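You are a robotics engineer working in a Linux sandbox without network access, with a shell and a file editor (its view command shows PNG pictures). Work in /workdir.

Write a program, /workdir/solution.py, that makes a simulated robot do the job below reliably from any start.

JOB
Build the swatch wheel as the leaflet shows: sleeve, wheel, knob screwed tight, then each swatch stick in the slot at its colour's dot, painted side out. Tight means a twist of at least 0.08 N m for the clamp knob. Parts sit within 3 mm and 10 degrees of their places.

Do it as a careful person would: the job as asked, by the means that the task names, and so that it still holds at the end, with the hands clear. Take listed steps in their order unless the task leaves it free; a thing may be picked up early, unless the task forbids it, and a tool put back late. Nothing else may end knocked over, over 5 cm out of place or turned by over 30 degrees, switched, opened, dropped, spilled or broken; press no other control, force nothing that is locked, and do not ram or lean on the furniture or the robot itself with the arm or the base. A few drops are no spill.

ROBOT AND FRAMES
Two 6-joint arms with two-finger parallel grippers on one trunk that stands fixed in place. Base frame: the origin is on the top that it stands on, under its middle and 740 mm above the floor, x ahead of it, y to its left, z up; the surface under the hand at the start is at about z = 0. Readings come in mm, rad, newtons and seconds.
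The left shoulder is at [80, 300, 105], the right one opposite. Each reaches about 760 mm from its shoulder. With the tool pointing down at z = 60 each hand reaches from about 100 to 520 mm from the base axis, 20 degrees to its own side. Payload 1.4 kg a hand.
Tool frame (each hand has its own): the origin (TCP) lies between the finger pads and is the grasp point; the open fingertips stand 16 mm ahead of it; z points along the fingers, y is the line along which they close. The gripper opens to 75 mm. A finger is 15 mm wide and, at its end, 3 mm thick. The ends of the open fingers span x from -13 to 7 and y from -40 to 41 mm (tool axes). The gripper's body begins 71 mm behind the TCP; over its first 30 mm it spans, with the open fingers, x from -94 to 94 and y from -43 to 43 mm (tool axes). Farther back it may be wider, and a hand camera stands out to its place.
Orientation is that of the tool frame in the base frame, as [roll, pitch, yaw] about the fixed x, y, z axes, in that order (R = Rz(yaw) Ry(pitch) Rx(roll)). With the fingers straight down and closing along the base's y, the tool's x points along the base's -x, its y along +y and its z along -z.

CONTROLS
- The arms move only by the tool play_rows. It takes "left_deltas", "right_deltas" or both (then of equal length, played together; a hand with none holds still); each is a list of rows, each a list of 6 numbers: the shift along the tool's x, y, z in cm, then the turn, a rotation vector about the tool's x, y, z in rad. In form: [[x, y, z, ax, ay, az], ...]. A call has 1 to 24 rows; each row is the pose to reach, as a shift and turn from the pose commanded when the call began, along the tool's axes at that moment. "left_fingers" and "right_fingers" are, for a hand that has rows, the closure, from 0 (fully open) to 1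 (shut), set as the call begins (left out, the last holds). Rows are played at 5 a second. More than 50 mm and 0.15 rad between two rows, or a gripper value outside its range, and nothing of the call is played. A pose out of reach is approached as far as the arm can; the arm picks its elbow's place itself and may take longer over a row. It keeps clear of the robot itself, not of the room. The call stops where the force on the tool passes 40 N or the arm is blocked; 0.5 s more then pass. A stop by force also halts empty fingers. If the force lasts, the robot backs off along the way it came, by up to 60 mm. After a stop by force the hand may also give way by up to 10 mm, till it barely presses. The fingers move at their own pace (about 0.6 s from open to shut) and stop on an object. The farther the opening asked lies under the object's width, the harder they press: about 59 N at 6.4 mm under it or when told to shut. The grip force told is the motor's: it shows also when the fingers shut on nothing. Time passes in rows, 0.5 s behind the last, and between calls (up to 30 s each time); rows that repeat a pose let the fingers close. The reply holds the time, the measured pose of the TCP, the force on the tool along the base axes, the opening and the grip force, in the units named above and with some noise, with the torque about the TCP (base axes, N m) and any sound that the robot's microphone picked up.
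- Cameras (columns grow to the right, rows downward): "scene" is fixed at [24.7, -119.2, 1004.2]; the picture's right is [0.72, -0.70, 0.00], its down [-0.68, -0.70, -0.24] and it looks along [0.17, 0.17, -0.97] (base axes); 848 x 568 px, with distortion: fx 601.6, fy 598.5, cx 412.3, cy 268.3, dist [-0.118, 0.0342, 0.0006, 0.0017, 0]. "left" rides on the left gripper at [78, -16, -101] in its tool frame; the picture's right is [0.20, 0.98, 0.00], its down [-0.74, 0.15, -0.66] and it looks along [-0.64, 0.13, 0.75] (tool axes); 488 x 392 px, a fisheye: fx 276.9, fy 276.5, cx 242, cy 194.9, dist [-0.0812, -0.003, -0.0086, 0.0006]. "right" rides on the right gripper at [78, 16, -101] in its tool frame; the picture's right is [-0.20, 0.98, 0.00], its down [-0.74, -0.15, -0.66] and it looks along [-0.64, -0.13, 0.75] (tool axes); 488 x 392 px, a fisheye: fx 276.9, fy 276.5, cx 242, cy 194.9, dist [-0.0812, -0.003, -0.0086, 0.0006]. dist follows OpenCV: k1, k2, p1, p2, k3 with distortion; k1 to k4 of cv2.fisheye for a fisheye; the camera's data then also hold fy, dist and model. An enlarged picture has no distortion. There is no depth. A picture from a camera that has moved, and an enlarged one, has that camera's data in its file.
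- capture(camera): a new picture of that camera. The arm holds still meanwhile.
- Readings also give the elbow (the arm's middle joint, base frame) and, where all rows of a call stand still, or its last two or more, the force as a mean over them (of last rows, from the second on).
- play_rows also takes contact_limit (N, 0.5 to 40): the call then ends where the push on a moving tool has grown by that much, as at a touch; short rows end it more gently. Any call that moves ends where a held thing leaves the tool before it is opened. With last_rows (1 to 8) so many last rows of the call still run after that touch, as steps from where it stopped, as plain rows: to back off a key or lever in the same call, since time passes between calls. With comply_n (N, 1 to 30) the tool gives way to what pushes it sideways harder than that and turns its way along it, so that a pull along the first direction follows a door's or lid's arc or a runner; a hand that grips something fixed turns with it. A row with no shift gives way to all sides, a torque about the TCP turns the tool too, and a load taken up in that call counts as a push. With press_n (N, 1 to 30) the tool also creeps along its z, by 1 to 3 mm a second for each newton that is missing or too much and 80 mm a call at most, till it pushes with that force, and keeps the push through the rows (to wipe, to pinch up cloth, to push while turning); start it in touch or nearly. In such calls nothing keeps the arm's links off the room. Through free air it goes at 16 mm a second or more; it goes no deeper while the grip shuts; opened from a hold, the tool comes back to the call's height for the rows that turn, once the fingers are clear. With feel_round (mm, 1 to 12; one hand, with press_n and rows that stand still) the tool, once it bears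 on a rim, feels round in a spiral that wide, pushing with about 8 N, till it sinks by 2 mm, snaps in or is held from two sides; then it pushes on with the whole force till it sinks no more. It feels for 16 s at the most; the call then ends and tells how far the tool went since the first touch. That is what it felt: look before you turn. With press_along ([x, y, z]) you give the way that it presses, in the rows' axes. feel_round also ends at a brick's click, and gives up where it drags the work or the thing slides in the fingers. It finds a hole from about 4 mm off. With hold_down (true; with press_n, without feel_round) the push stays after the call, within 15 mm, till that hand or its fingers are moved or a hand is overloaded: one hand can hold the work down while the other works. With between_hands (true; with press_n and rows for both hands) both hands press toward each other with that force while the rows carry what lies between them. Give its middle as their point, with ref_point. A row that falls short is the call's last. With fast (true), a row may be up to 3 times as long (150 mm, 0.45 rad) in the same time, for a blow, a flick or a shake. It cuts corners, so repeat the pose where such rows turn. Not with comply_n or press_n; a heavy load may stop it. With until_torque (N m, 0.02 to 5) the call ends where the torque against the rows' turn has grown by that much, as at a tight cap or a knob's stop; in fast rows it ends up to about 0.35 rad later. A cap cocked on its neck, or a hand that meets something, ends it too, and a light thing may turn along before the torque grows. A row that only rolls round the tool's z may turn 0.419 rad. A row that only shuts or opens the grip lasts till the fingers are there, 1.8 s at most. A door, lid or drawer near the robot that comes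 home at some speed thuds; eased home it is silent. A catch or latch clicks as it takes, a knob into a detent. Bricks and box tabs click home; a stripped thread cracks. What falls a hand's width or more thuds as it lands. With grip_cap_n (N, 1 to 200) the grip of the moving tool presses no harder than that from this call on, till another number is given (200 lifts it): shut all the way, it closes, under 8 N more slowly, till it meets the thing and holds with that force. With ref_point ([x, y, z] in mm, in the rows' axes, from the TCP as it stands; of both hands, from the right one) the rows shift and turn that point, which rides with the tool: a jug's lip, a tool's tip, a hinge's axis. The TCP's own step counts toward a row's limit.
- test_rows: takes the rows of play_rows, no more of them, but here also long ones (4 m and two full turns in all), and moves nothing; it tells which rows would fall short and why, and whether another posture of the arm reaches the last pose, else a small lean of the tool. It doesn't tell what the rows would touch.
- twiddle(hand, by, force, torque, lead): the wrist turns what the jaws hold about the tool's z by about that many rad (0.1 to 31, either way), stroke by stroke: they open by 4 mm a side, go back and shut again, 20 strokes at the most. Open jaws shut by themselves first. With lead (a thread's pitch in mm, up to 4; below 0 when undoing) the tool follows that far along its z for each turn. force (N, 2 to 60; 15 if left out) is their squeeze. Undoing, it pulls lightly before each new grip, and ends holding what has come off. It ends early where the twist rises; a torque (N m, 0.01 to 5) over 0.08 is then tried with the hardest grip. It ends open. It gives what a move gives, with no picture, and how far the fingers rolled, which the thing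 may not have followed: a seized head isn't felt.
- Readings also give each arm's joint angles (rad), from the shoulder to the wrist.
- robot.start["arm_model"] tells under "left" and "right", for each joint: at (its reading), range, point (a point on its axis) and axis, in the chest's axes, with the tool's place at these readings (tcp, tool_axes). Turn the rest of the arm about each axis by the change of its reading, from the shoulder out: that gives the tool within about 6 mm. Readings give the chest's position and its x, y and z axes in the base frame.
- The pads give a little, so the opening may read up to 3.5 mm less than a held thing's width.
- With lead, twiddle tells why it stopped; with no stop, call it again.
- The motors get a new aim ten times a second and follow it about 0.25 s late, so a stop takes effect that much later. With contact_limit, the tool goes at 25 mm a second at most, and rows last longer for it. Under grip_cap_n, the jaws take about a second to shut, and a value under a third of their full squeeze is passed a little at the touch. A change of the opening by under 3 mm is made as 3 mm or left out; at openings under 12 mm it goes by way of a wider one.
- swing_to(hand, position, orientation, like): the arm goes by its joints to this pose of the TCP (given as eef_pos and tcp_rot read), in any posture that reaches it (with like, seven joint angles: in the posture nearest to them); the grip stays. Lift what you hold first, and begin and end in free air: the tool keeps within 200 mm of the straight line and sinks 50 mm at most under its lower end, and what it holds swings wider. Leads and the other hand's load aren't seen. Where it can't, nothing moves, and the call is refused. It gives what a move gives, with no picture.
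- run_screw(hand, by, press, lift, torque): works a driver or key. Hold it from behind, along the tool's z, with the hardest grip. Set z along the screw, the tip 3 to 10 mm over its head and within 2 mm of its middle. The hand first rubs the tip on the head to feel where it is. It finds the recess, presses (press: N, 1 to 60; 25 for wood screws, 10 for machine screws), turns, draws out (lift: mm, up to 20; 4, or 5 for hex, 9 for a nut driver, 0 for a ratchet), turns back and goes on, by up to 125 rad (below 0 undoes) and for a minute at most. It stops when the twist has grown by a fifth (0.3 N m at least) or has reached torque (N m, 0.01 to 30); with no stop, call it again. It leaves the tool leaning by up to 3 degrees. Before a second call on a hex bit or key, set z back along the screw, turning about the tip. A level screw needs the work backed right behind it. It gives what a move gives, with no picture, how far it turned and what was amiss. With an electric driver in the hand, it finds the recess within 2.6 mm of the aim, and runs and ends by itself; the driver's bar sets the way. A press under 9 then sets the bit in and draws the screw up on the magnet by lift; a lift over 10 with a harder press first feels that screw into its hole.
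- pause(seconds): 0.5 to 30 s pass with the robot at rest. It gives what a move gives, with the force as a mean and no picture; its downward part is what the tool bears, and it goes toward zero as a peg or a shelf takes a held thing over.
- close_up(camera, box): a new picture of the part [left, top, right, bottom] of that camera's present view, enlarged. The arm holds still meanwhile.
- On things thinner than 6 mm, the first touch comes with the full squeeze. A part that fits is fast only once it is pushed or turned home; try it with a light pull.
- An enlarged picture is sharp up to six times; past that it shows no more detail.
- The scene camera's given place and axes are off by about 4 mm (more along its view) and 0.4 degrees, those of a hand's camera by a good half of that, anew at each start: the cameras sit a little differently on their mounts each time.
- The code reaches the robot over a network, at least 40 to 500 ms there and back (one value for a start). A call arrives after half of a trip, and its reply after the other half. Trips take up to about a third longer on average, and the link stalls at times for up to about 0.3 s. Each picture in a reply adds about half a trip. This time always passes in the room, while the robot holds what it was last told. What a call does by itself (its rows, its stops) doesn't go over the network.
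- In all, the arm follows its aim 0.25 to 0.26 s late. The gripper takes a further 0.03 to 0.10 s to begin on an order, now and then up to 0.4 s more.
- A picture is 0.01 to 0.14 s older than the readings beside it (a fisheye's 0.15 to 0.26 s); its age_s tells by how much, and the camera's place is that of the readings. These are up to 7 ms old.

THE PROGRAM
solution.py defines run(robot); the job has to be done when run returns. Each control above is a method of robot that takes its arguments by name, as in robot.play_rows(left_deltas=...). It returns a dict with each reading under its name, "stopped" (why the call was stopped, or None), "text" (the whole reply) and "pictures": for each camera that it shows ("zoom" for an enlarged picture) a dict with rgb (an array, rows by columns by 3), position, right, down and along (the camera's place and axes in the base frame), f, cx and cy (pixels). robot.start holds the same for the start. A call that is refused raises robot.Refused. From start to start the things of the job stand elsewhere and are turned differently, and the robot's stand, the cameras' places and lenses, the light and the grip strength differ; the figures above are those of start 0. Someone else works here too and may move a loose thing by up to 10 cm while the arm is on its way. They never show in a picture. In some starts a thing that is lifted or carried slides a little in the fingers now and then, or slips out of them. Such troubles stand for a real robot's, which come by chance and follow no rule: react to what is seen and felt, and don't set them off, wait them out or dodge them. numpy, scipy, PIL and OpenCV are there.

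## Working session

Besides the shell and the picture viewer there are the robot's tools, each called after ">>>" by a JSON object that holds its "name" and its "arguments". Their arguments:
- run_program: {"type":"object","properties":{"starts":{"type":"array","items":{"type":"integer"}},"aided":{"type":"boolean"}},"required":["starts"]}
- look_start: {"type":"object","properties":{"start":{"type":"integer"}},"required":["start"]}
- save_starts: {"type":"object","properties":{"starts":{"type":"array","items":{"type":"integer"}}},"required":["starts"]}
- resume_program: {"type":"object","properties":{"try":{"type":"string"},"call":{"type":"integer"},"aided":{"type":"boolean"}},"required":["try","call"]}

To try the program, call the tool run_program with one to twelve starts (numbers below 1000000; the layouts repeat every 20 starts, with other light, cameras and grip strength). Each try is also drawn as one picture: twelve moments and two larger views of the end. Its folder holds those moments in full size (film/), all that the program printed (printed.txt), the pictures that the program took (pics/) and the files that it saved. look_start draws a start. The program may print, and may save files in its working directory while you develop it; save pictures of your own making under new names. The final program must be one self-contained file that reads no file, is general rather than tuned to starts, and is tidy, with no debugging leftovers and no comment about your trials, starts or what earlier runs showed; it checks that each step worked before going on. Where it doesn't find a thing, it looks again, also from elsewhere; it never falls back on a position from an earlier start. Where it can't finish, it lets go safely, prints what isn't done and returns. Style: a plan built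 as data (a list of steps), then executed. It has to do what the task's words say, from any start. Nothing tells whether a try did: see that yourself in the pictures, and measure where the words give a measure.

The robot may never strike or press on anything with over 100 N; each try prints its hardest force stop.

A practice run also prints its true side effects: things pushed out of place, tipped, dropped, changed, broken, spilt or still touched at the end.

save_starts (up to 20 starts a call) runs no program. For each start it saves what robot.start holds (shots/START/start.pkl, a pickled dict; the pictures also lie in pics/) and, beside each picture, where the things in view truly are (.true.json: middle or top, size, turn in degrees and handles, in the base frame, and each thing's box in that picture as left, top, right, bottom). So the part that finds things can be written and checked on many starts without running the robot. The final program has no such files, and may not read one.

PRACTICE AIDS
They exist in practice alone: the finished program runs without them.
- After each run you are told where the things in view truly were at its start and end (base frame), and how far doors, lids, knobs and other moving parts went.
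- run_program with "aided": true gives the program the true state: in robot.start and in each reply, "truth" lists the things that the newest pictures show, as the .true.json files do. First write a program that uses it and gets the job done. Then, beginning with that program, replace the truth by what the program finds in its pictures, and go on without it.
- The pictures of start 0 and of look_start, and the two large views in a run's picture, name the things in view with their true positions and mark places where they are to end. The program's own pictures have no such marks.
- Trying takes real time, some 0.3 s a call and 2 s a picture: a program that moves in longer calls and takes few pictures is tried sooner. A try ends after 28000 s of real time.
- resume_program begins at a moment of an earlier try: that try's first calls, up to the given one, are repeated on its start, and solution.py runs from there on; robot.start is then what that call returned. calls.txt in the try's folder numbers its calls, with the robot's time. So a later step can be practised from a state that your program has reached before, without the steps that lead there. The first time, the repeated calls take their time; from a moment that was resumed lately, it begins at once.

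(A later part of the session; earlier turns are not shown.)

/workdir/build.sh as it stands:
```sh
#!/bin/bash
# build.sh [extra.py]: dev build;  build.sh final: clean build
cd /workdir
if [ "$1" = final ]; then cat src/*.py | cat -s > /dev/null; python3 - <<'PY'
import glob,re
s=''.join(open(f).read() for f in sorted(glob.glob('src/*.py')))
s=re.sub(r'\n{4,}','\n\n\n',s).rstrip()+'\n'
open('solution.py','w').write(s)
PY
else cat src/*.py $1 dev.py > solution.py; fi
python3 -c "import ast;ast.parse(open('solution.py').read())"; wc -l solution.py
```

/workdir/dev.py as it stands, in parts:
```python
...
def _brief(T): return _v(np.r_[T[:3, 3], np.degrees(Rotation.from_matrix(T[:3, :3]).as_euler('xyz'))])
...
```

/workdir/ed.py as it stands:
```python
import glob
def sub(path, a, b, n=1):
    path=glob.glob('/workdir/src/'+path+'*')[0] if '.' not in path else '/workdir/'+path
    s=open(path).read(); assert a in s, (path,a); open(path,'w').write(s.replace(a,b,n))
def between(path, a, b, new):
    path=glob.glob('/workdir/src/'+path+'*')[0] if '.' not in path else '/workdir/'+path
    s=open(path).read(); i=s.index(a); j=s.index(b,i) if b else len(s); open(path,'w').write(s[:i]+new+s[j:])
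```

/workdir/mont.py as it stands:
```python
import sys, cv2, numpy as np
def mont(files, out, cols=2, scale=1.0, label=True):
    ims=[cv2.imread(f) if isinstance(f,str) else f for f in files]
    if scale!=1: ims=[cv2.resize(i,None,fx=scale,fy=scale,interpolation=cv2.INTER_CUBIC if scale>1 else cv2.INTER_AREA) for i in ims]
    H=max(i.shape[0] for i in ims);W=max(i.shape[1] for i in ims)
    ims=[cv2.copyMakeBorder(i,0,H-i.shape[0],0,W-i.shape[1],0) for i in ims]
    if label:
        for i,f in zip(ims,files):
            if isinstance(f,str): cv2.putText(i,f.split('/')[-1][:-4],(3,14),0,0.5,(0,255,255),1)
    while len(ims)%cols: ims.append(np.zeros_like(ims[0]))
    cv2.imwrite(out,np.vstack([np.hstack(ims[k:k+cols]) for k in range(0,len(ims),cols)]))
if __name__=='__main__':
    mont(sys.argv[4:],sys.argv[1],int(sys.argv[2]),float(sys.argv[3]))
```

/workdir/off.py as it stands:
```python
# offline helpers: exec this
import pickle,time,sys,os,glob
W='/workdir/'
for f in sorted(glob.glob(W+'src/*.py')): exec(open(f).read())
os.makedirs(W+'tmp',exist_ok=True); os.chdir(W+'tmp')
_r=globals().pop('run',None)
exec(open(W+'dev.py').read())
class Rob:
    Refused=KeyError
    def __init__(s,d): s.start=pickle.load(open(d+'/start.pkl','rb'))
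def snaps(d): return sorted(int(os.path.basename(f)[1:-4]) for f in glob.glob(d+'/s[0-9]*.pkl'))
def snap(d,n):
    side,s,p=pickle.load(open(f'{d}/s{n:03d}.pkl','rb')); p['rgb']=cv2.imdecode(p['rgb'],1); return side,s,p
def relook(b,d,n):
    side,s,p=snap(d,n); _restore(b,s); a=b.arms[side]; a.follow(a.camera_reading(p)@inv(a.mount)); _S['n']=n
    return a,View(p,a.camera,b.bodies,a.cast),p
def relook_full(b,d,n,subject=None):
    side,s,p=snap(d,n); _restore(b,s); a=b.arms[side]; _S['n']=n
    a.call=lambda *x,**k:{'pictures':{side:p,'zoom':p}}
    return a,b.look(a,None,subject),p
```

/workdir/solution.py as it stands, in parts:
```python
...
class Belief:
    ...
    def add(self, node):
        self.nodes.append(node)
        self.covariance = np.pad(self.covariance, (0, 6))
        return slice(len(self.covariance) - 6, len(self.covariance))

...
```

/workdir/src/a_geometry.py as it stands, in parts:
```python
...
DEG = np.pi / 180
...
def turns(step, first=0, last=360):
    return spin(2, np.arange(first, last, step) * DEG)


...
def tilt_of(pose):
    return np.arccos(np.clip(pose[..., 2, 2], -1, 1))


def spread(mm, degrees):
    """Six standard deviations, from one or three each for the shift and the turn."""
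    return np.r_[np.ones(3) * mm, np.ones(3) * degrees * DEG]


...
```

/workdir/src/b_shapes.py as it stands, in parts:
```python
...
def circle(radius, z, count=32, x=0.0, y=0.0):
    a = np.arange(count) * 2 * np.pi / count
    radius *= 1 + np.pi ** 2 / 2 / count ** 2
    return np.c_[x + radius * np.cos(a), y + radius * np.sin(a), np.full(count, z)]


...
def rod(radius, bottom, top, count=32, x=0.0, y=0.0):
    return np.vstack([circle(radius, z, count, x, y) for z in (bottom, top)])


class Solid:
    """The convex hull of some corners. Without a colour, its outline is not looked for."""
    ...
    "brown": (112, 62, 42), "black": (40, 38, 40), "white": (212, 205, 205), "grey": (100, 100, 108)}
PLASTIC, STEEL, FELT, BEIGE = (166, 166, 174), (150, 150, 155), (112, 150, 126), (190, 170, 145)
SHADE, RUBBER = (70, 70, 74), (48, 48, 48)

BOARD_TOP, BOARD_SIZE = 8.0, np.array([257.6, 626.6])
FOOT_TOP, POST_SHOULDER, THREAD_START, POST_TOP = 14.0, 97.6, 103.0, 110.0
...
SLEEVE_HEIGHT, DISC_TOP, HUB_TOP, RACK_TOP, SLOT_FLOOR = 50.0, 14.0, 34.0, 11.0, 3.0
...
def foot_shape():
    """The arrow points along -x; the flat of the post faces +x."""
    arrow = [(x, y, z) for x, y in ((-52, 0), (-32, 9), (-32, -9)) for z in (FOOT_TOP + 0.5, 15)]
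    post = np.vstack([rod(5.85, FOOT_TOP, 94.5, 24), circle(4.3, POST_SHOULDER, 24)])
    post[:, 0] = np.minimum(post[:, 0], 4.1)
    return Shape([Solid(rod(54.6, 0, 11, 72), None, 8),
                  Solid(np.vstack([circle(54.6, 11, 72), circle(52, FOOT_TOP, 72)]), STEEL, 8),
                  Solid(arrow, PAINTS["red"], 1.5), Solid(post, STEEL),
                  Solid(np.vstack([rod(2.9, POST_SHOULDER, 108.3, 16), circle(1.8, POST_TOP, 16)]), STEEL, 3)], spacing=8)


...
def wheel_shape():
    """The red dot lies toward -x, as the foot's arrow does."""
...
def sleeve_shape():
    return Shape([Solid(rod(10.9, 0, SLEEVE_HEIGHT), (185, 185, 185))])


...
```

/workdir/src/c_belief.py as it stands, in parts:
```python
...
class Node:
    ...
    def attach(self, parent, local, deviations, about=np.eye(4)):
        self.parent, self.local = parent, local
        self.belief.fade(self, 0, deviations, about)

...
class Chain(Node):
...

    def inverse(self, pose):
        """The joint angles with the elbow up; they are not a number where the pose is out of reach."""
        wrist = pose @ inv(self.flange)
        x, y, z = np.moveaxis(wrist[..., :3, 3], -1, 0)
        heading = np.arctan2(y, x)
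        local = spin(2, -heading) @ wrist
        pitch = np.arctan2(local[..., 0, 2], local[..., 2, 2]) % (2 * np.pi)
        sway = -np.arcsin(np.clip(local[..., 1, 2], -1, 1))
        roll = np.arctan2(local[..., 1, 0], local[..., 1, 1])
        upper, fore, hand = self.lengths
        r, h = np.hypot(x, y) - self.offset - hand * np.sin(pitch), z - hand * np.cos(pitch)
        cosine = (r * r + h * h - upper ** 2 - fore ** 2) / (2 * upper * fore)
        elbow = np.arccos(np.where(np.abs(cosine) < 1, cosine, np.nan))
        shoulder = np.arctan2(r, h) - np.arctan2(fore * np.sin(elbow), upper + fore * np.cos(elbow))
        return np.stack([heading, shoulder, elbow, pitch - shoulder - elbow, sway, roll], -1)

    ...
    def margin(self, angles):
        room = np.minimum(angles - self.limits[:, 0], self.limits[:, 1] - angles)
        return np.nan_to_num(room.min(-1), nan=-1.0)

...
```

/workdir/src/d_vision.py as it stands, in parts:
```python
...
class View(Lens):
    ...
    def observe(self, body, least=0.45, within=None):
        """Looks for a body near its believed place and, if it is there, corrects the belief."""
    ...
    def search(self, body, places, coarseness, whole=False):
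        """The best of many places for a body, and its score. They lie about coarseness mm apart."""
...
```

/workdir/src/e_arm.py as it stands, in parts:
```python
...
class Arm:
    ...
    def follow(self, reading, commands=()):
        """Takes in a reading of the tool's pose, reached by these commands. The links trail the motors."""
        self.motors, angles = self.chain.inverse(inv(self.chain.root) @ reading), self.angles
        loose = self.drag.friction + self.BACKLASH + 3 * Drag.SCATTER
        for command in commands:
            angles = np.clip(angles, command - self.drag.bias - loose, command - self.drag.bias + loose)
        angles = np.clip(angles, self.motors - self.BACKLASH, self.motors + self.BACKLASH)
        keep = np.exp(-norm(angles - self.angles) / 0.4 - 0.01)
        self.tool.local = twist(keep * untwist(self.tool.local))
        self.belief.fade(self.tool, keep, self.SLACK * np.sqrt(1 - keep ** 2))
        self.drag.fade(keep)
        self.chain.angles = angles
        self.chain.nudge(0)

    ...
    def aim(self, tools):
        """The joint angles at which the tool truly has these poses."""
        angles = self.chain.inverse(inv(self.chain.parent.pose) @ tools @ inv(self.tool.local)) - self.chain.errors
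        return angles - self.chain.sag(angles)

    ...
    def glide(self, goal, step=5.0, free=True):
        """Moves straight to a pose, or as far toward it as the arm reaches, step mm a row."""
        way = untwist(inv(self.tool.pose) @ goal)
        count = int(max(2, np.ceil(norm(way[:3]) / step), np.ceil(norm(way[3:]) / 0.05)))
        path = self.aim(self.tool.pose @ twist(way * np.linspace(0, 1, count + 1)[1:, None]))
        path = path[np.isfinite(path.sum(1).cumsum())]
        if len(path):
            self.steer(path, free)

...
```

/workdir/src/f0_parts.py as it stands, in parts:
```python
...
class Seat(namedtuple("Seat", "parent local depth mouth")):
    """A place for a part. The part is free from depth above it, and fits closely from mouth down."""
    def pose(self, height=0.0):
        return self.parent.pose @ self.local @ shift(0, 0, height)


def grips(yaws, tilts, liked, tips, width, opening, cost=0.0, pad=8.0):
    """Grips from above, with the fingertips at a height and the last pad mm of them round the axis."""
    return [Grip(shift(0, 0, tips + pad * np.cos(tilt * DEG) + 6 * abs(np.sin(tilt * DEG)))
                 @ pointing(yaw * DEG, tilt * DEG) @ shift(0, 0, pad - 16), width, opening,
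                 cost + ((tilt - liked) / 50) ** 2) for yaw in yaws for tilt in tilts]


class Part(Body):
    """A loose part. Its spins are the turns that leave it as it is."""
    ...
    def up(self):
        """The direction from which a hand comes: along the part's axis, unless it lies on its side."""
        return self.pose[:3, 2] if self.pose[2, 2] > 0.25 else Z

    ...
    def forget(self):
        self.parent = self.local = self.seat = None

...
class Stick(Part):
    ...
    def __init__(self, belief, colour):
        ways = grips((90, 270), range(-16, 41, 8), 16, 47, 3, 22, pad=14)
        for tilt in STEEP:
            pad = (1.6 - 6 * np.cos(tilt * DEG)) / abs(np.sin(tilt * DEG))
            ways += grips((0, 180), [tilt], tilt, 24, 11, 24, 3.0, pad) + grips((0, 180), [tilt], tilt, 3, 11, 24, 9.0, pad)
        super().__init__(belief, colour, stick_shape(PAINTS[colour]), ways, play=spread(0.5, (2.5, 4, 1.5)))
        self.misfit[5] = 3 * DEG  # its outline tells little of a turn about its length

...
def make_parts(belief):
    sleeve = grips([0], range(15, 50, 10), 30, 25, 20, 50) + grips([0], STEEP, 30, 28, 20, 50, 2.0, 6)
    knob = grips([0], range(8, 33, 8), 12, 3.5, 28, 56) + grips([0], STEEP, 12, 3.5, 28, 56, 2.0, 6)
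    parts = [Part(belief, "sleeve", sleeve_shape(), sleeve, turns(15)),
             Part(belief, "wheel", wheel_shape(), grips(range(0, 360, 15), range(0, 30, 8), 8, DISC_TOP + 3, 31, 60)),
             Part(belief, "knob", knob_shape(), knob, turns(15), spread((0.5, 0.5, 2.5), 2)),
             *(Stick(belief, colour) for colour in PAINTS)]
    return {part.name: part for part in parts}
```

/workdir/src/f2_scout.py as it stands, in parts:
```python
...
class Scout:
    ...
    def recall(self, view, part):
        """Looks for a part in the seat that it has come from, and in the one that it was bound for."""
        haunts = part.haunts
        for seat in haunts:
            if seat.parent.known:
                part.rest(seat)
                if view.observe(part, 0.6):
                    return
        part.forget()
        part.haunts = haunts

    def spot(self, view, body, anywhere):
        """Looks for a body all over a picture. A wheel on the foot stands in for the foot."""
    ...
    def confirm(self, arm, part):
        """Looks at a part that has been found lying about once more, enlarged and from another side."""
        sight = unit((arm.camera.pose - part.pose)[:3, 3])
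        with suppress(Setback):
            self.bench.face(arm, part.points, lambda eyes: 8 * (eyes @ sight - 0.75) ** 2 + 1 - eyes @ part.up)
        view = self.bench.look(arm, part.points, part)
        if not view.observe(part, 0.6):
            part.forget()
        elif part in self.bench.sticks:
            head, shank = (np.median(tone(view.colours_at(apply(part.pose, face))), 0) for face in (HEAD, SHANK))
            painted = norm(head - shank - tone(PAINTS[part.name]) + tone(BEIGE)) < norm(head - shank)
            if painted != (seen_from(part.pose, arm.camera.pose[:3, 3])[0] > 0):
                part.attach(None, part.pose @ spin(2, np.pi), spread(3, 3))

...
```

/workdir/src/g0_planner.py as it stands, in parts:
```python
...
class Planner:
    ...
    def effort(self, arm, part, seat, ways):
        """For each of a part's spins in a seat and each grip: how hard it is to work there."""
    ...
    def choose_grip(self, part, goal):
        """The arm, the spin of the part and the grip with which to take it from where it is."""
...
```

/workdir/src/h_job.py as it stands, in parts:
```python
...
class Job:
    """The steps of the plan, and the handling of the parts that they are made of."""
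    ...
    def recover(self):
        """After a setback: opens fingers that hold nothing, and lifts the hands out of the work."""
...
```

```bash
cd /workdir && cp -r src bak/src_024 && python3 - <<'E'
from ed import *
sub('c_','''    def inverse(self, pose):
        """The joint angles with the elbow up; they are not a number where the pose is out of reach."""''','''    def inverse(self, pose, stretched=np.nan):
        """The joint angles with the elbow up. stretched is the elbow's cosine for a pose out of reach."""''')
sub('c_','np.where(np.abs(cosine) < 1, cosine, np.nan)','np.where(np.abs(cosine) < 1, cosine, stretched)')
sub('e_','self.chain.inverse(inv(self.chain.root) @ reading), self.angles','self.chain.inverse(inv(self.chain.root) @ reading, 1.0), self.angles')
sub('e_','path = path[np.isfinite(path.sum(1).cumsum())]','path = path[np.minimum.accumulate(self.chain.margin(path)) > -8 * DEG]')
sub('h_','''        with suppress(Setback):
            self.recover()
        return False''','''        with suppress(Exception):
            self.recover()
        return False''')
sub('f2','''            part.forget()
        elif part in self.bench.sticks:''','''            part.forget()
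        elif part is self.bench.wheel:
            part.attach(None, view.search(part, part.pose @ turns(30), 1)[0], spread(3, 3))
        elif part in self.bench.sticks:''')
sub('f2','''"""Looks at a part that has been found lying about once more, enlarged and from another side."""''','''"""Looks at a part that has been found lying about from another side, and tells its turn by its paint."""''')
sub('f0','''    parts = [Part(belief, "sleeve", sleeve_shape(), sleeve, turns(15)),
             Part(belief, "wheel", wheel_shape(), grips(range(0, 360, 15), range(0, 30, 8), 8, DISC_TOP + 3, 31, 60)),''','''    hub = [grip for tilts, cost in (((0, 8, 16, 24), 0.0), ((36, 48), 2.0))
           for grip in grips(range(0, 360, 15), tilts, 8, DISC_TOP + 3, 31, 60, cost)]
    parts = [Part(belief, "sleeve", sleeve_shape(), sleeve, turns(15)), Part(belief, "wheel", wheel_shape(), hub),''')
E
grep -n -E "search wheel|ok wheel|FAIL wheel|SETBACK|PIC" runs/024_start107/log.txt | sed -n '/held thing/,$p' | tail -n +1 | cut -c1-130 | sed -n '1,75p' | tail -50
```

```text
178: 64 l PIC 
183: 64    FAIL wheel n340 s0.10 x6 [0.3 -0.0 0.9 -4.0 0.9 0.4]
184: 64       search wheel 126216 score 0.12 [386.0 35.5 45.0 -0.0 29.1 19.6] 1.9s
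185: 64       search wheel 120 score 0.22 [380.5 22.5 41.3 -7.4 59.8 8.5] 0.0s
186: 64    FAIL wheel n134 s0.45 x1 [14.5 -17.9 6.2 -1.0 -3.6 9.7]
187: 64       search wheel 121068 score 0.11 [346.0 64.0 66.8 -11.7 49.1 24.2] 2.0s
190: 67 r PIC 
195: 67    FAIL wheel n331 s0.10 x3 [-0.3 0.1 -0.3 1.5 -2.2 1.3]
196: 67       search wheel 143748 score 0.13 [375.7 34.5 60.3 43.1 0.1 69.5] 1.7s
197: 67       search wheel 120 score 0.10 [376.0 24.7 58.1 48.4 42.2 34.0] 0.0s
198: 67    FAIL wheel n134 s0.12 x4 [4.2 -8.4 -2.5 -6.7 7.1 -6.7]
199: 67       search wheel 138780 score 0.11 [444.0 -16.0 8.2 0.0 0.0 -150.0] 1.3s
202: 70 l PIC 
208: 70    FAIL wheel n285 s0.12 x1 [0.7 -0.2 0.4 -0.8 -1.1 -0.3]
209: 70       search wheel 130392 score 0.10 [343.1 90.2 60.2 39.0 -20.0 -167.4] 2.1s
212: 73 r PIC 
218: 73    FAIL wheel n288 s0.13 x8 [0.1 -0.1 0.3 2.5 4.5 -1.0]
219: 73       search wheel 139716 score 0.12 [373.9 23.8 60.3 24.9 36.3 8.0] 2.2s
222: 76 l PIC 
227: 76    FAIL wheel n309 s0.11 x3 [-0.1 -1.0 -0.4 -1.9 -0.2 -1.4]
228: 76       search wheel 140760 score 0.13 [361.9 36.7 66.8 -11.8 49.1 14.3] 2.2s
229: 76       search wheel 120 score 0.26 [353.1 34.7 59.3 -3.7 61.3 13.7] 0.0s
230: 76    FAIL wheel n122 s0.39 x0 [2.4 -0.3 0.2 -0.4 0.1 1.4]
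231: 76       search wheel 136512 score 0.10 [367.6 -20.9 36.5 11.3 19.0 -28.4] 2.0s
234: 79 r PIC 
239: 79    FAIL wheel n206 s0.11 x5 [-0.1 0.8 0.6 -2.6 -0.1 2.2]
240: 79       search wheel 132408 score 0.13 [375.0 34.8 60.3 35.5 26.1 38.2] 1.4s
241: 79       search wheel 120 score 0.13 [369.1 43.7 57.5 52.1 25.2 67.5] 0.0s
242: 79    FAIL wheel n131 s0.32 x1 [1.6 -8.7 2.5 1.9 4.4 -0.8]
243: 79       search wheel 128160 score 0.09 [358.4 -10.2 60.3 43.1 0.1 69.7] 1.6s
244: 79 SETBACK the wheel is not to be seen
249: 84 l PIC 
255: 84    FAIL wheel n312 s0.12 x7 [0.5 -0.3 2.2 -1.4 0.5 -1.1]
256: 84       search wheel 142308 score 0.11 [308.9 33.5 117.5 0.1 -0.1 179.7] 2.0s
258: 86 l PIC 
264: 86    FAIL wheel n338 s0.12 x5 [0.4 0.7 -0.0 -1.1 -0.9 3.3]
265: 86       search wheel 127368 score 0.13 [360.9 45.2 66.8 -30.9 41.7 -2.3] 2.0s
266: 86       search wheel 120 score 0.22 [336.9 36.6 79.9 -21.0 55.7 -8.3] 0.0s
267: 86    FAIL wheel n120 s0.51 x1 [15.8 -4.2 5.6 -1.4 0.5 2.5]
268: 86       search wheel 122724 score 0.12 [381.6 8.9 45.0 -0.1 29.1 -0.3] 1.9s
271: 89 r PIC 
276: 89    FAIL wheel n332 s0.12 x7 [1.0 0.3 -0.5 3.3 -3.2 -1.7]
277: 89       search wheel 143028 score 0.13 [375.2 34.2 60.3 42.6 6.9 62.3] 1.9s
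278: 89       search wheel 120 score 0.11 [370.3 37.7 62.9 44.0 31.1 54.6] 0.0s
279: 89    FAIL wheel n122 s0.40 x1 [7.1 15.3 -9.2 3.6 6.3 -3.1]
280: 89       search wheel 138060 score 0.10 [444.0 -16.0 8.2 0.0 0.0 -150.0] 1.8s
283: 92 l PIC 
289: 92    FAIL wheel n286 s0.14 x8 [1.1 0.2 2.0 -0.3 -0.9 -1.4]
290: 92       search wheel 129780 score 0.11 [269.0 -219.0 8.2 0.0 0.0 40.0] 1.9s
293: 95 r PIC 
```

```bash
cd /workdir && grep -n -E "ok wheel|no grip" runs/024_start107/log.txt | tail -8 | cut -c1-130; ls runs/024_start107/v*.jpg | tr '\n' ' '
```

```text
128: 46    ok wheel n324 s0.89 x1 [-0.5 0.5 -0.3 -0.0 0.1 0.2]
138: 49    ok wheel n296 s0.95 x6 [4.2 -0.0 1.8 -0.1 0.0 -0.1]
141: 51    ok wheel n254 s0.94 x1 [-0.7 0.3 0.2 -0.0 0.2 0.2]
512:152    ok wheel n315 s0.62 x1 [-15.6 7.2 -9.5 -4.5 -7.2 9.8]
517:154    ok wheel n316 s0.94 x10 [-5.9 3.6 1.8 0.1 0.2 -0.5]
518:154 SETBACK no grip on the wheel leads to its place
521:156 SETBACK no grip on the wheel leads to its place
524:158 SETBACK no grip on the wheel leads to its place
runs/024_start107/v005.jpg runs/024_start107/v007.jpg runs/024_start107/v010.jpg runs/024_start107/v012.jpg runs/024_start107/v015.jpg runs/024_start107/v018.jpg runs/024_start107/v020.jpg runs/024_start107/v022.jpg runs/024_start107/v027.jpg runs/024_start107/v028.jpg runs/024_start107/v030.jpg runs/024_start107/v031.jpg runs/024_start107/v041.jpg runs/024_start107/v043.jpg runs/024_start107/v046.jpg runs/024_start107/v049.jpg runs/024_start107/v051.jpg runs/024_start107/v062.jpg runs/024_start107/v064.jpg runs/024_start107/v067.jpg runs/024_start107/v070.jpg runs/024_start107/v073.jpg runs/024_start107/v076.jpg runs/024_start107/v079.jpg runs/024_start107/v084.jpg runs/024_start107/v086.jpg runs/024_start107/v089.jpg runs/024_start107/v092.jpg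 runs/024_start107/v095.jpg runs/024_start107/v098.jpg runs/024_start107/v101.jpg runs/024_start107/v106.jpg runs/024_start107/v108.jpg runs/024_start107/v111.jpg runs/024_start107/v114.jpg runs/024_start107/v117.jpg runs/024_start107/v120.jpg runs/024_start107/v123.jpg runs/024_start107/v128.jpg runs/024_start107/v130.jpg runs/024_start107/v133.jpg runs/024_start107/v136.jpg runs/024_start107/v139.jpg runs/024_start107/v142.jpg runs/024_start107/v145.jpg runs/024_start107/v150.jpg runs/024_start107/v152.jpg runs/024_start107/v154.jpg 
```

```bash
cd /workdir && python3 mont.py tmp/m.jpg 3 0.45 runs/024_start107/v064.jpg runs/024_start107/v067.jpg runs/024_start107/v070.jpg runs/024_start107/v076.jpg runs/024_start107/v152.jpg runs/024_start107/v154.jpg; cat > tmp/g1.py <<'E'
exec(open('/workdir/off.py').read())
d='/workdir/runs/024_start107'; job=Job(Rob(d)); b=job.bench
a,v,p=relook_full(b,d,154,b.wheel); v.observe(b.wheel); part=b.wheel
print(_brief(part.pose), tilt_of(part.pose)/DEG)
t=time.time()
here=Seat(part,np.eye(4),0.,0.)
for arm in b.arms.values():
    e=job.planner.effort(arm,part,here,part.grips); print(arm.side,np.isfinite(e).sum(), e.min())
arm,sp,g=job.planner.choose_grip(part,job.goals['wheel']); T=part.pose@sp@g.pose; print('   grip',arm.side,np.degrees(arm.aim(T)).round(),g.cost,time.time()-t)
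E
python3 tmp/g1.py 2>&1 | tail -8
```

```text
[334.0 38.5 78.8 -21.2 59.8 -11.9] 62.06124370784986
left 5 0.38020900063178104
right 0 inf
   grip left [-22.  35.  65.  83.  49.   1.] 2.64 0.21543335914611816
```

View /workdir/tmp/m.jpg

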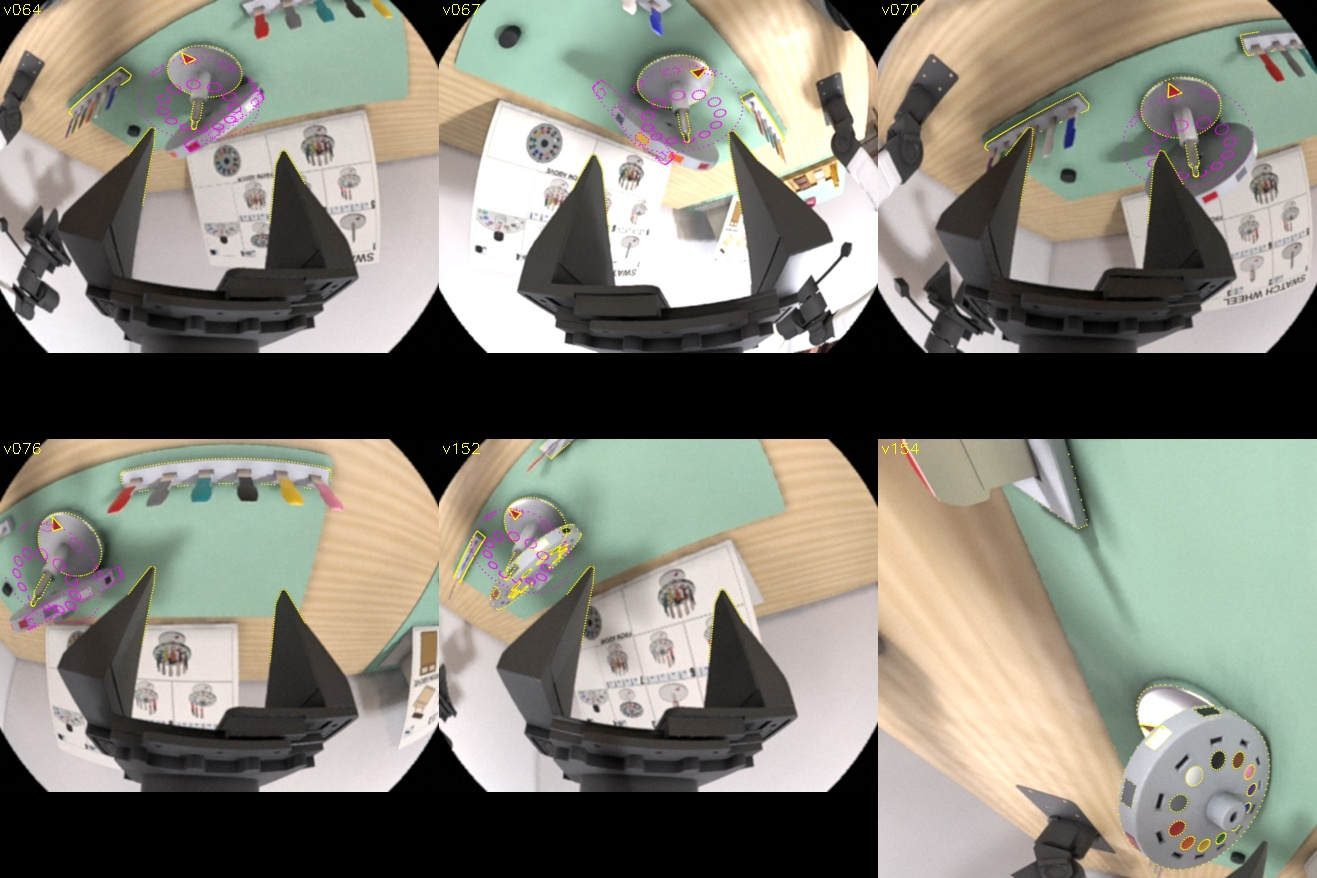

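```bash
cd /workdir && python3 - <<'E'
from ed import *
between('f2','''        near, far, aside = (''','''        for place in places:''','''        hands = [("left", 1), ("right", -1)][::1 if y > 0 else -1]
        places = [(hands[0][0], (x, y), 180, 65),
                  *((side, (x, y), sign * azimuth, 55) for azimuth in (110, 50) for side, sign in hands),
                  *((side, (300, sign * aside), 180, 65) for aside in (60, 230) for side, sign in hands)]
''')
E
sed -n '/def find/,/is not to be seen/p' src/f2_scout.py; cat tmp/inj3.py; awk 'length>120{print FILENAME": "FNR": "length}' src/*.py
```

```text
    def find(self, body):
        """Looks for one thing from many places, first round where it was last seen."""
        last = body.points.mean(0) if len(body.points) else (330, 0)
        x, y = np.clip(last[:2], (200, -300), (430, 330))
        hands = [("left", 1), ("right", -1)][::1 if y > 0 else -1]
        places = [(hands[0][0], (x, y), 180, 65),
                  *((side, (x, y), sign * azimuth, 55) for azimuth in (110, 50) for side, sign in hands),
                  *((side, (300, sign * aside), 180, 65) for aside in (60, 230) for side, sign in hands)]
        for place in places:
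            with suppress(Setback):
                self.sweep(*place, [body.name], isinstance(body, Part))
            if body.known:
                return
        raise Setback(f"the {body.name} is not to be seen")

# dev only: lets parts fall, to test the recovery
_DROPS = {}
def _drop(arm):
    part = arm.held; _DROPS.pop(part.name); log('DROP', part.name, _brief(part.pose))
    here = np.tile(arm.origin, (4, 1))
    arm.play(here, part.grip.width + 8); arm.play(here, 0); arm.sent = None
    raise Stop('a held thing has left the tool')
_rise0, _travel0 = Job.rise, Bench.travel
def _rise(self, arm, height):
    _rise0(self, arm, height)
    if arm.held and _DROPS.get(arm.held.name) == 0: _drop(arm)
def _travel(self, arm, tool, opening=None):
    f = arm.held and _DROPS.get(arm.held.name)
    if f:
        arm.regain_command(); path = self.route(arm, arm.angles, arm.within_limits(arm.aim(tool)), arm.width)
        arm.play(path[:max(1, int(f * len(path)))] + arm.drag.bias); _drop(arm)
    _travel0(self, arm, tool, opening)
Job.rise, Bench.travel = _rise, _travel
_plain = run
PLAN = PLAN[:3]
def run(robot):
    r = np.random.default_rng(int(abs(robot.start['left_eef_pos'][0] * 1000 + robot.start['right_eef_pos'][1] * 77)))
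    _DROPS['wheel'] = r.uniform(0.66, 0.9)
    log('DROPS', _DROPS); _plain(robot)
Job.undone = lambda self: [] if self.bench.wheel.seat is self.goals['wheel'] else ['wheel']
src/b_shapes.py: 116: 122
src/f0_parts.py: 75: 124
```

```bash
cd /workdir && python3 - <<'E'
from ed import *
sub('b_','''                  Solid(np.vstack([rod(2.9, POST_SHOULDER, 108.3, 16), circle(1.8, POST_TOP, 16)]), STEEL, 3)], spacing=8)''','''                  Solid(thread, STEEL, 3)], spacing=8)''')
sub('b_','''    post[:, 0] = np.minimum(post[:, 0], 4.1)
''','''    post[:, 0] = np.minimum(post[:, 0], 4.1)
    thread = np.vstack([rod(2.9, POST_SHOULDER, 108.3, 16), circle(1.8, POST_TOP, 16)])
''')
sub('b_','''Solid(post, STEEL),
                  Solid(thread, STEEL, 3)], spacing=8)''','''Solid(post, STEEL), Solid(thread, STEEL, 3)], spacing=8)''')
sub('f0','''            ways += grips((0, 180), [tilt], tilt, 24, 11, 24, 3.0, pad) + grips((0, 180), [tilt], tilt, 3, 11, 24, 9.0, pad)
''','''            for tips, cost in ((24, 3.0), (3, 9.0)):
                ways += grips((0, 180), [tilt], tilt, tips, 11, 24, cost, pad)
''')
E
./build.sh && timeout 550 python3 mock.py 0 2>&1 | tail -4; ./build.sh tmp/inj3.py; sed -n 1,60p src/b_shapes.py
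```

```text
2095 solution.py
The swatch wheel is built.
2121 solution.py

# ------------------------------------------------------------------------------------------ shapes
# An edge sample has six rows: point, tangent, outward direction, the normals of the two faces that
# meet there, and the colour inside. It shows where just one of the two faces is turned to the eye.

def edge_samples(a, b, outward, normal_a, normal_b, colour, step):
    count = max(1, round(norm(b - a) / step))
    return [[a + (k + 0.5) / count * (b - a), unit(b - a), outward, normal_a, normal_b, colour]
            for k in range(count)]


def mark(corners, normal, colour, step=4.0):
    """The edge samples of a flat convex patch of colour."""
    corners = np.asarray(corners, float)
    return np.array([sample for a, b in zip(corners, np.roll(corners, -1, 0)) for sample in edge_samples(
        a, b, (a + b) / 2 - corners.mean(0), normal, np.zeros(3), colour, step)])


def circle(radius, z, count=32, x=0.0, y=0.0):
    a = np.arange(count) * 2 * np.pi / count
    radius *= 1 + np.pi ** 2 / 2 / count ** 2
    return np.c_[x + radius * np.cos(a), y + radius * np.sin(a), np.full(count, z)]


def block(x, y, z):
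    return np.stack(grid(x, y, z), 1).astype(float)


def rod(radius, bottom, top, count=32, x=0.0, y=0.0):
    return np.vstack([circle(radius, z, count, x, y) for z in (bottom, top)])


class Solid:
    """The convex hull of some corners. Without a colour, its outline is not looked for."""

    def __init__(self, corners, colour=None, step=4.0):
        hull = ConvexHull(corners)
        self.corners = hull.points[hull.vertices]
        self.planes = np.unique(hull.equations.round(4), axis=0)
        self.centre = (self.corners.min(0) + self.corners.max(0)) / 2
        self.radius = norm(self.corners - self.centre, axis=1).max()
        samples = []
        for face, others in enumerate(hull.neighbors):
            for k, other in enumerate(others):
                n, m = hull.equations[[face, other], :3]
                if other > face and n @ m < 0.9999:
                    a, b = hull.points[np.delete(hull.simplices[face], k)]
                    samples += edge_samples(a, b, n + m, n, m, colour or (0, 0, 0), step)
        samples = np.array(samples)
        self.points = np.vstack([self.corners, samples[:, 0]])
        self.edges = samples if colour else samples[:0]

    def heights(self, points):
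        return points @ self.planes[:, :3].T + self.planes[:, 3]

    def hides(self, eye, points, halo=0.0):
        """Which of the points lie behind this solid, or within halo of its outline."""
        rays = points - eye
        along = np.clip((self.centre - eye) @ rays.T / (rays ** 2).sum(1), 0, 1)
        hidden = norm(eye + along[:, None] * rays - self.centre, axis=1) < self.radius + halo
```

>>> {"name": "run_program", "arguments": {"starts": [106,107,108], "aided": true}}

```text
start 106: the program ran to its end; ended at 212 s after 113 calls; force stops 0; side effects: none; picture: runs/025_start106/film.png
truly, at the start (base frame, mm): spacer sleeve middle [385.0, -152.0, 33.0], turned 178.0 degrees; slotted wheel middle [375.0, 255.0, 25.0], turned 7.0 degrees; red swatch stick middle [227.0, 152.0, 45.0], turned -90.0 degrees; orange swatch stick middle [227.0, -160.0, 45.0], turned -90.0 degrees; yellow swatch stick middle [227.0, 288.0, 45.0], turned -90.0 degrees; green swatch stick middle [227.0, -228.0, 45.0], turned -90.0 degrees; teal swatch stick middle [227.0, 220.0, 45.0], turned -90.0 degrees; purple swatch stick middle [227.0, -262.0, 45.0], turned -90.0 degrees; pink swatch stick middle [227.0, 322.0, 45.0], turned -90.0 degrees; brown swatch stick middle [227.0, -194.0, 45.0], turned -90.0 degrees; black swatch stick middle [227.0, 254.0, 45.0], turned -90.0 degrees; white swatch stick middle [227.0, -126.0, 45.0], turned -90.0 degrees; grey swatch stick middle [227.0, 186.0, 45.0], turned -90.0 degrees; clamp knob middle [360.0, -205.0, 17.0], turned -90.0 degrees; green parts board middle [330.0, 30.0, 10.0], turned -90.0 degrees; swatch wheel foot middle [295.0, 30.0, 63.0], turned -90.0 degrees
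truly, at the end (base frame, mm): spacer sleeve middle [295.0, 31.0, 47.0], turned 162.0 degrees; slotted wheel middle [295.0, 30.0, 89.0], turned -90.0 degrees; red swatch stick middle [227.0, 152.0, 45.0], turned -90.0 degrees; orange swatch stick middle [227.0, -160.0, 45.0], turned -90.0 degrees; yellow swatch stick middle [227.0, 288.0, 45.0], turned -90.0 degrees; green swatch stick middle [227.0, -228.0, 45.0], turned -90.0 degrees; teal swatch stick middle [227.0, 220.0, 45.0], turned -90.0 degrees; blue swatch stick middle [227.0, -92.0, 45.0], turned -90.0 degrees; purple swatch stick middle [227.0, -262.0, 45.0], turned -90.0 degrees; pink swatch stick middle [227.0, 322.0, 45.0], turned -90.0 degrees; brown swatch stick middle [227.0, -194.0, 45.0], turned -90.0 degrees; black swatch stick middle [227.0, 254.0, 45.0], turned -90.0 degrees; white swatch stick middle [227.0, -126.0, 45.0], turned -90.0 degrees; grey swatch stick middle [227.0, 186.0, 45.0], turned -90.0 degrees; clamp knob middle [360.0, -205.0, 17.0], turned -90.0 degrees; swatch wheel foot middle [295.0, 30.0, 63.0], turned -90.0 degrees
fit wheel: a held thing has left the tool
fit wheel: the left arm: stopped in row 4 (left hand): the held thing left the tool; the commanded pose is now the measured one
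The swatch wheel is built.

start 107: the program ran to its end; ended at 142 s after 89 calls; force stops 0; side effects: none; picture: runs/025_start107/film.png
truly, at the start (base frame, mm): spacer sleeve middle [425.0, -112.0, 33.0], turned 130.0 degrees; slotted wheel middle [365.0, 235.0, 25.0], turned -70.0 degrees; red swatch stick middle [227.0, 152.0, 45.0], turned -90.0 degrees; orange swatch stick middle [227.0, -160.0, 45.0], turned -90.0 degrees; yellow swatch stick middle [227.0, 288.0, 45.0], turned -90.0 degrees; green swatch stick middle [227.0, -228.0, 45.0], turned -90.0 degrees; teal swatch stick middle [227.0, 220.0, 45.0], turned -90.0 degrees; blue swatch stick middle [227.0, -92.0, 45.0], turned -90.0 degrees; purple swatch stick middle [227.0, -262.0, 45.0], turned -90.0 degrees; pink swatch stick middle [227.0, 322.0, 45.0], turned -90.0 degrees; brown swatch stick middle [227.0, -194.0, 45.0], turned -90.0 degrees; black swatch stick middle [227.0, 254.0, 45.0], turned -90.0 degrees; white swatch stick middle [227.0, -126.0, 45.0], turned -90.0 degrees; grey swatch stick middle [227.0, 186.0, 45.0], turned -90.0 degrees; clamp knob middle [360.0, -205.0, 17.0], turned -90.0 degrees; green parts board middle [330.0, 30.0, 10.0], turned -90.0 degrees
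truly, at the end (base frame, mm): spacer sleeve middle [295.0, 30.0, 47.0], turned 159.0 degrees; slotted wheel middle [295.0, 30.0, 89.0], turned -92.0 degrees; red swatch stick middle [227.0, 152.0, 45.0], turned -90.0 degrees; orange swatch stick middle [227.0, -160.0, 45.0], turned -90.0 degrees; yellow swatch stick middle [227.0, 288.0, 45.0], turned -90.0 degrees; green swatch stick middle [227.0, -228.0, 45.0], turned -90.0 degrees; teal swatch stick middle [227.0, 220.0, 45.0], turned -90.0 degrees; blue swatch stick middle [227.0, -92.0, 45.0], turned -90.0 degrees; purple swatch stick middle [227.0, -262.0, 45.0], turned -90.0 degrees; pink swatch stick middle [227.0, 322.0, 45.0], turned -90.0 degrees; brown swatch stick middle [227.0, -194.0, 45.0], turned -90.0 degrees; black swatch stick middle [227.0, 254.0, 45.0], turned -90.0 degrees; white swatch stick middle [227.0, -126.0, 45.0], turned -90.0 degrees; grey swatch stick middle [227.0, 186.0, 45.0], turned -90.0 degrees; clamp knob middle [360.0, -205.0, 17.0], turned -90.0 degrees; swatch wheel foot middle [295.0, 30.0, 63.0], turned -90.0 degrees
fit wheel: a held thing has left the tool
The swatch wheel is built.

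start 108: the program ran to its end; ended at 291 s after 127 calls; force stops 0; side effects: none; picture: runs/025_start108/film.png
truly, at the start (base frame, mm): spacer sleeve middle [435.0, -156.0, 33.0], turned -20.0 degrees; slotted wheel middle [348.0, 253.0, 25.0], turned 108.0 degrees; red swatch stick middle [227.0, 152.0, 45.0], turned -90.0 degrees; orange swatch stick middle [227.0, -160.0, 45.0], turned -90.0 degrees; yellow swatch stick middle [227.0, 288.0, 45.0], turned -90.0 degrees; green swatch stick middle [227.0, -228.0, 45.0], turned -90.0 degrees; teal swatch stick middle [227.0, 220.0, 45.0], turned -90.0 degrees; purple swatch stick middle [227.0, -262.0, 45.0], turned -90.0 degrees; pink swatch stick middle [227.0, 322.0, 45.0], turned -90.0 degrees; brown swatch stick middle [227.0, -194.0, 45.0], turned -90.0 degrees; black swatch stick middle [227.0, 254.0, 45.0], turned -90.0 degrees; white swatch stick middle [227.0, -126.0, 45.0], turned -90.0 degrees; grey swatch stick middle [227.0, 186.0, 45.0], turned -90.0 degrees; clamp knob middle [360.0, -205.0, 17.0], turned -90.0 degrees; swatch wheel leaflet middle [579.0, 155.0, 133.0], turned -88.0 degrees; green parts board middle [330.0, 30.0, 10.0], turned -90.0 degrees
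truly, at the end (base frame, mm): spacer sleeve middle [295.0, 30.0, 47.0], turned 25.0 degrees; slotted wheel middle [295.0, 29.0, 89.0], turned -90.0 degrees; red swatch stick middle [227.0, 152.0, 45.0], turned -90.0 degrees; orange swatch stick middle [227.0, -160.0, 45.0], turned -90.0 degrees; yellow swatch stick middle [227.0, 288.0, 45.0], turned -90.0 degrees; green swatch stick middle [227.0, -228.0, 45.0], turned -90.0 degrees; teal swatch stick middle [227.0, 220.0, 45.0], turned -90.0 degrees; blue swatch stick middle [227.0, -92.0, 45.0], turned -90.0 degrees; purple swatch stick middle [227.0, -262.0, 45.0], turned -90.0 degrees; pink swatch stick middle [227.0, 322.0, 45.0], turned -90.0 degrees; brown swatch stick middle [227.0, -194.0, 45.0], turned -90.0 degrees; black swatch stick middle [227.0, 254.0, 45.0], turned -90.0 degrees; grey swatch stick middle [227.0, 186.0, 45.0], turned -90.0 degrees; clamp knob middle [360.0, -205.0, 17.0], turned -90.0 degrees; swatch wheel foot middle [295.0, 30.0, 63.0], turned -90.0 degrees; swatch wheel leaflet middle [579.0, 155.0, 133.0], turned -88.0 degrees
fit wheel: a held thing has left the tool
fit wheel: the wheel is not to be seen
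The swatch wheel is built.
```

```bash
cd /workdir && grep -v "    ok rack" runs/025_start106/log.txt | sed -n '/DROP wheel/,$p' | grep -v finger | cut -c1-150 | sed -n 8,62p
```

```text
 60 r swing 0 [266.9 -356.1 237.7 -179.3 24.8 165.2] w 49.9 F [-0.6 0.3 -1.3] 
 61 l play_ 8 [163.7 94.6 220.1 -179.3 25.6 165.1] w 74.9 F [1.7 -1.7 2.8] 
 62 l PIC 
 62    ok foot n153 s0.82 x1 [-0.5 -1.4 0.8 -0.2 0.1 0.1]
 62    FAIL rack n94 s0.66 x16 [-0.9 -0.3 1.1 0.5 -0.1 0.6]
 62    FAIL wheel n332 s0.12 x7 [0.2 -0.1 0.2 -0.0 3.2 -4.2]
 62       search wheel 109044 score 0.13 [327.6 56.4 72.4 -49.8 32.7 4.9] 1.3s
 62       search wheel 120 score 0.16 [314.5 54.2 73.8 -48.5 35.6 -5.5] 0.0s
 62    FAIL wheel n329 s0.58 x0 [-5.6 2.1 0.6 0.3 0.2 4.2]
 62       search wheel 104868 score 0.12 [368.7 5.3 27.5 -9.9 11.4 -60.7] 1.4s
 63 l play_ 12 [154.6 191.3 195.0 178.6 34.0 89.4] w 74.9 F [0.0 -1.2 -0.5] 
 64 l PIC 
 64    ok foot n146 s0.61 x1 [-1.0 -0.9 -0.0 0.1 0.1 -0.1]
 64    FAIL wheel n332 s0.11 x5 [-0.1 -1.3 1.2 -1.3 0.2 0.3]
 64       search wheel 123264 score 0.14 [315.3 58.4 72.4 0.0 57.1 50.4] 1.2s
 64       search wheel 120 score 0.18 [316.7 52.1 73.2 -40.6 47.4 4.1] 0.0s
 64    ok wheel n315 s0.91 x3 [-7.8 7.8 1.5 -1.9 -2.7 -8.6]
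 65 l play_ 6 [328.6 133.4 187.2 179.1 33.7 74.6] w 74.9 F [0.3 -0.8 -0.4] 
 66 l PIC [137, 0, 332, 194]
 66    ok wheel n302 s0.98 x2 [0.6 0.1 -1.3 0.1 0.3 0.2]
 66       search wheel 12 score 0.44 [308.7 57.0 75.5 -46.7 39.7 -2.0] 0.0s
 66 PLAN grip wheel left open 60 q [-16.0 21.0 91.0 66.0 62.0 17.0] tilt 63 0.0s
 67 l play_ 12 [338.6 103.3 110.1 -119.9 18.1 153.9] w 60.1 F [0.5 -0.5 1.0] 
 68 l PIC [102, 0, 386, 283]
 68    ok wheel n298 s0.99 x0 [-0.8 0.5 0.3 0.3 0.1 -0.2]
 69 l play_ 7 [323.6 82.6 95.1 -119.3 17.8 154.5] w 60.1 F [2.8 1.1 0.1] 
 70 l play_ 2 [322.1 83.2 94.7 -119.3 17.8 154.3] w 60.1 F [-2.6 -0.4 -0.1] 
 71 l PIC [83, 0, 404, 320]
 71    ok wheel n255 s0.98 x0 [0.7 -0.4 -0.1 -0.1 -0.1 0.0]
 72 l play_ 2 [323.9 82.6 93.5 -119.3 17.7 154.5] w 60.1 F [-2.2 0.5 0.4] 
 73 l play_ 4 [324.3 82.2 93.7 -119.2 17.8 154.7] w 30.4 F [1.8 0.3 0.5] T [0.08, 0.0, 0.01] G 51.1 
 74 l play_ 4 [324.5 82.6 111.8 -119.5 17.5 154.6] w 30.4 F [-0.2 0.7 -3.2] 
 74 PLAN seat foot goal [293.7 31.3 71.5 -0.1 0.1 0.3] q [-50.0 13.0 80.0 70.0 2.0 7.0] 0.0s
 75 l play_ 12 [316.1 68.9 171.6 -129.4 17.3 146.7] w 0.0 F [-0.3 0.4 -1.7] stopped in row 4 (left hand): the held thing left the tool; the commanded 
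 75 SETBACK the left arm: stopped in row 4 (left hand): the held thing left the tool; the commanded pose is now the measur
 76 l play_ 4 [316.3 69.3 171.2 -129.6 17.2 146.8] w 60.1 F [1.3 -0.3 -0.2] 
 77 l play_ 6 [315.4 69.3 210.6 -129.6 17.6 146.8] w 60.1 F [-2.5 0.6 -1.9] 
 78 l swing 0 [315.1 69.4 211.1 -129.6 17.5 146.8] w 60.1 F [0.6 -0.4 0.2] 
 79 r swing 0 [267.2 -357.3 238.3 -179.3 25.0 165.1] w 49.9 F [1.8 0.4 1.5] 
 80 l play_ 13 [150.3 86.2 220.0 -179.5 25.2 165.0] w 74.9 F [1.1 -2.6 2.9] 
 81 l PIC 
 81    ok foot n152 s0.85 x2 [1.9 0.2 0.9 0.0 -0.3 0.1]
 81    FAIL wheel n334 s0.12 x3 [-0.0 -0.4 -1.6 0.1 1.2 0.1]
 81    FAIL wheel n334 s0.12 x3 [-0.0 -0.4 -1.6 0.1 1.2 0.1]
 81       search wheel 102708 score 0.14 [327.8 55.2 72.4 -27.8 52.1 36.6] 1.3s
 81       search wheel 120 score 0.18 [309.1 54.1 77.2 -52.0 33.3 -8.5] 0.0s
 81    ok wheel n330 s0.67 x0 [-0.7 1.6 -0.0 0.1 0.0 1.5]
 82 l play_ 10 [276.2 157.2 237.2 -179.6 26.2 105.3] w 74.9 F [-0.9 -1.0 -1.2] 
 83 l PIC [154, 13, 316, 175]
 83    ok wheel n326 s0.94 x1 [-0.3 0.4 -0.0 -0.1 0.2 -0.1]
 83       search wheel 12 score 0.42 [307.7 55.3 76.6 -51.5 34.5 -7.7] 0.0s
 83 PLAN grip wheel left open 60 q [-15.0 12.0 105.0 43.0 62.0 -6.0] tilt 64 0.0s
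 84 l play_ 11 [335.2 102.6 111.3 -117.5 15.0 166.6] w 60.1 F [3.9 0.8 0.2] 
 85 l PIC [104, 0, 397, 292]
 85    ok wheel n295 s0.97 x0 [-0.6 1.0 0.8 0.2 0.1 -0.2]
```

```bash
cd /workdir && ./build.sh final && (python3 -m pyflakes solution.py 2>&1 | head; python3 - <<'E'
import ast,re,collections
src=open('solution.py').read(); t=ast.parse(src)
names=collections.Counter(re.findall(r'[A-Za-z_]\w*',src))
defs=set()
for n in ast.walk(t):
    if isinstance(n,(ast.FunctionDef,ast.ClassDef)): defs.add(n.name)
    elif isinstance(n,ast.Name) and isinstance(n.ctx,ast.Store): defs.add(n.id)
    elif isinstance(n,ast.Attribute) and isinstance(n.ctx,ast.Store): defs.add(n.attr)
    elif isinstance(n,ast.arg): defs.add(n.arg)
print('once:',[d for d in defs if names[d]<2])
for f in ast.walk(t):
    if isinstance(f,ast.FunctionDef):
        st={n.id for n in ast.walk(f) if isinstance(n,ast.Name) and isinstance(n.ctx,ast.Store)}|{a.arg for a in f.args.args}
        ld={n.id for n in ast.walk(f) if isinstance(n,ast.Name) and isinstance(n.ctx,ast.Load)}
        u=st-ld-{'_','self'}
        if u: print(f.name,u)
print([w for w in ('open(','truth','pickle','start 0','trial','debug','run 0') if w in src])
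E
); awk 'length>120' solution.py | wc -l; wc -l solution.py
```

```text
1926 solution.py
python3.13: No module named pyflakes
once: ['Y', 'SHADE', 'tilt_of']
[]
0
1926 solution.py
```

```bash
cd /workdir && grep -n -E "tilt_of|SHADE|\bY\b" src/*.py dev.py mock.py | cut -c1-140
```

```text
src/a_geometry.py:19:X, Y, Z = np.eye(3)
src/a_geometry.py:102:def tilt_of(pose):
src/b_shapes.py:90:SHADE, RUBBER = (70, 70, 74), (48, 48, 48)
dev.py:101:    log('PLAN grip', part.name, r[0].side, 'open', r[2].opening, 'q', np.degrees(r[0].aim(T)).round(), 'tilt', round(180 - np.deg
```

```bash
cd /workdir && python3 - <<'E'
from ed import *
sub('a_','X, Y, Z = np.eye(3)','X, Z = np.eye(3)[::2]')
sub('a_','''def tilt_of(pose):
    return np.arccos(np.clip(pose[..., 2, 2], -1, 1))


''','')
sub('b_','''PLASTIC, STEEL, FELT, BEIGE = (166, 166, 174), (150, 150, 155), (112, 150, 126), (190, 170, 145)
SHADE, RUBBER = (70, 70, 74), (48, 48, 48)
''','''PLASTIC, STEEL, RUBBER = (166, 166, 174), (150, 150, 155), (48, 48, 48)
FELT, BEIGE = (112, 150, 126), (190, 170, 145)
''')
s=open('dev.py').read()
open('dev.py','w').write('\ndef tilt_of(pose): return np.arccos(np.clip(pose[..., 2, 2], -1, 1))\n'+s)
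E
./build.sh && timeout 550 python3 mock.py 0 2>&1 | tail -2; ./build.sh final; cp -r src bak/src_026
```

```text
2093 solution.py
The swatch wheel is built.
1922 solution.py
```

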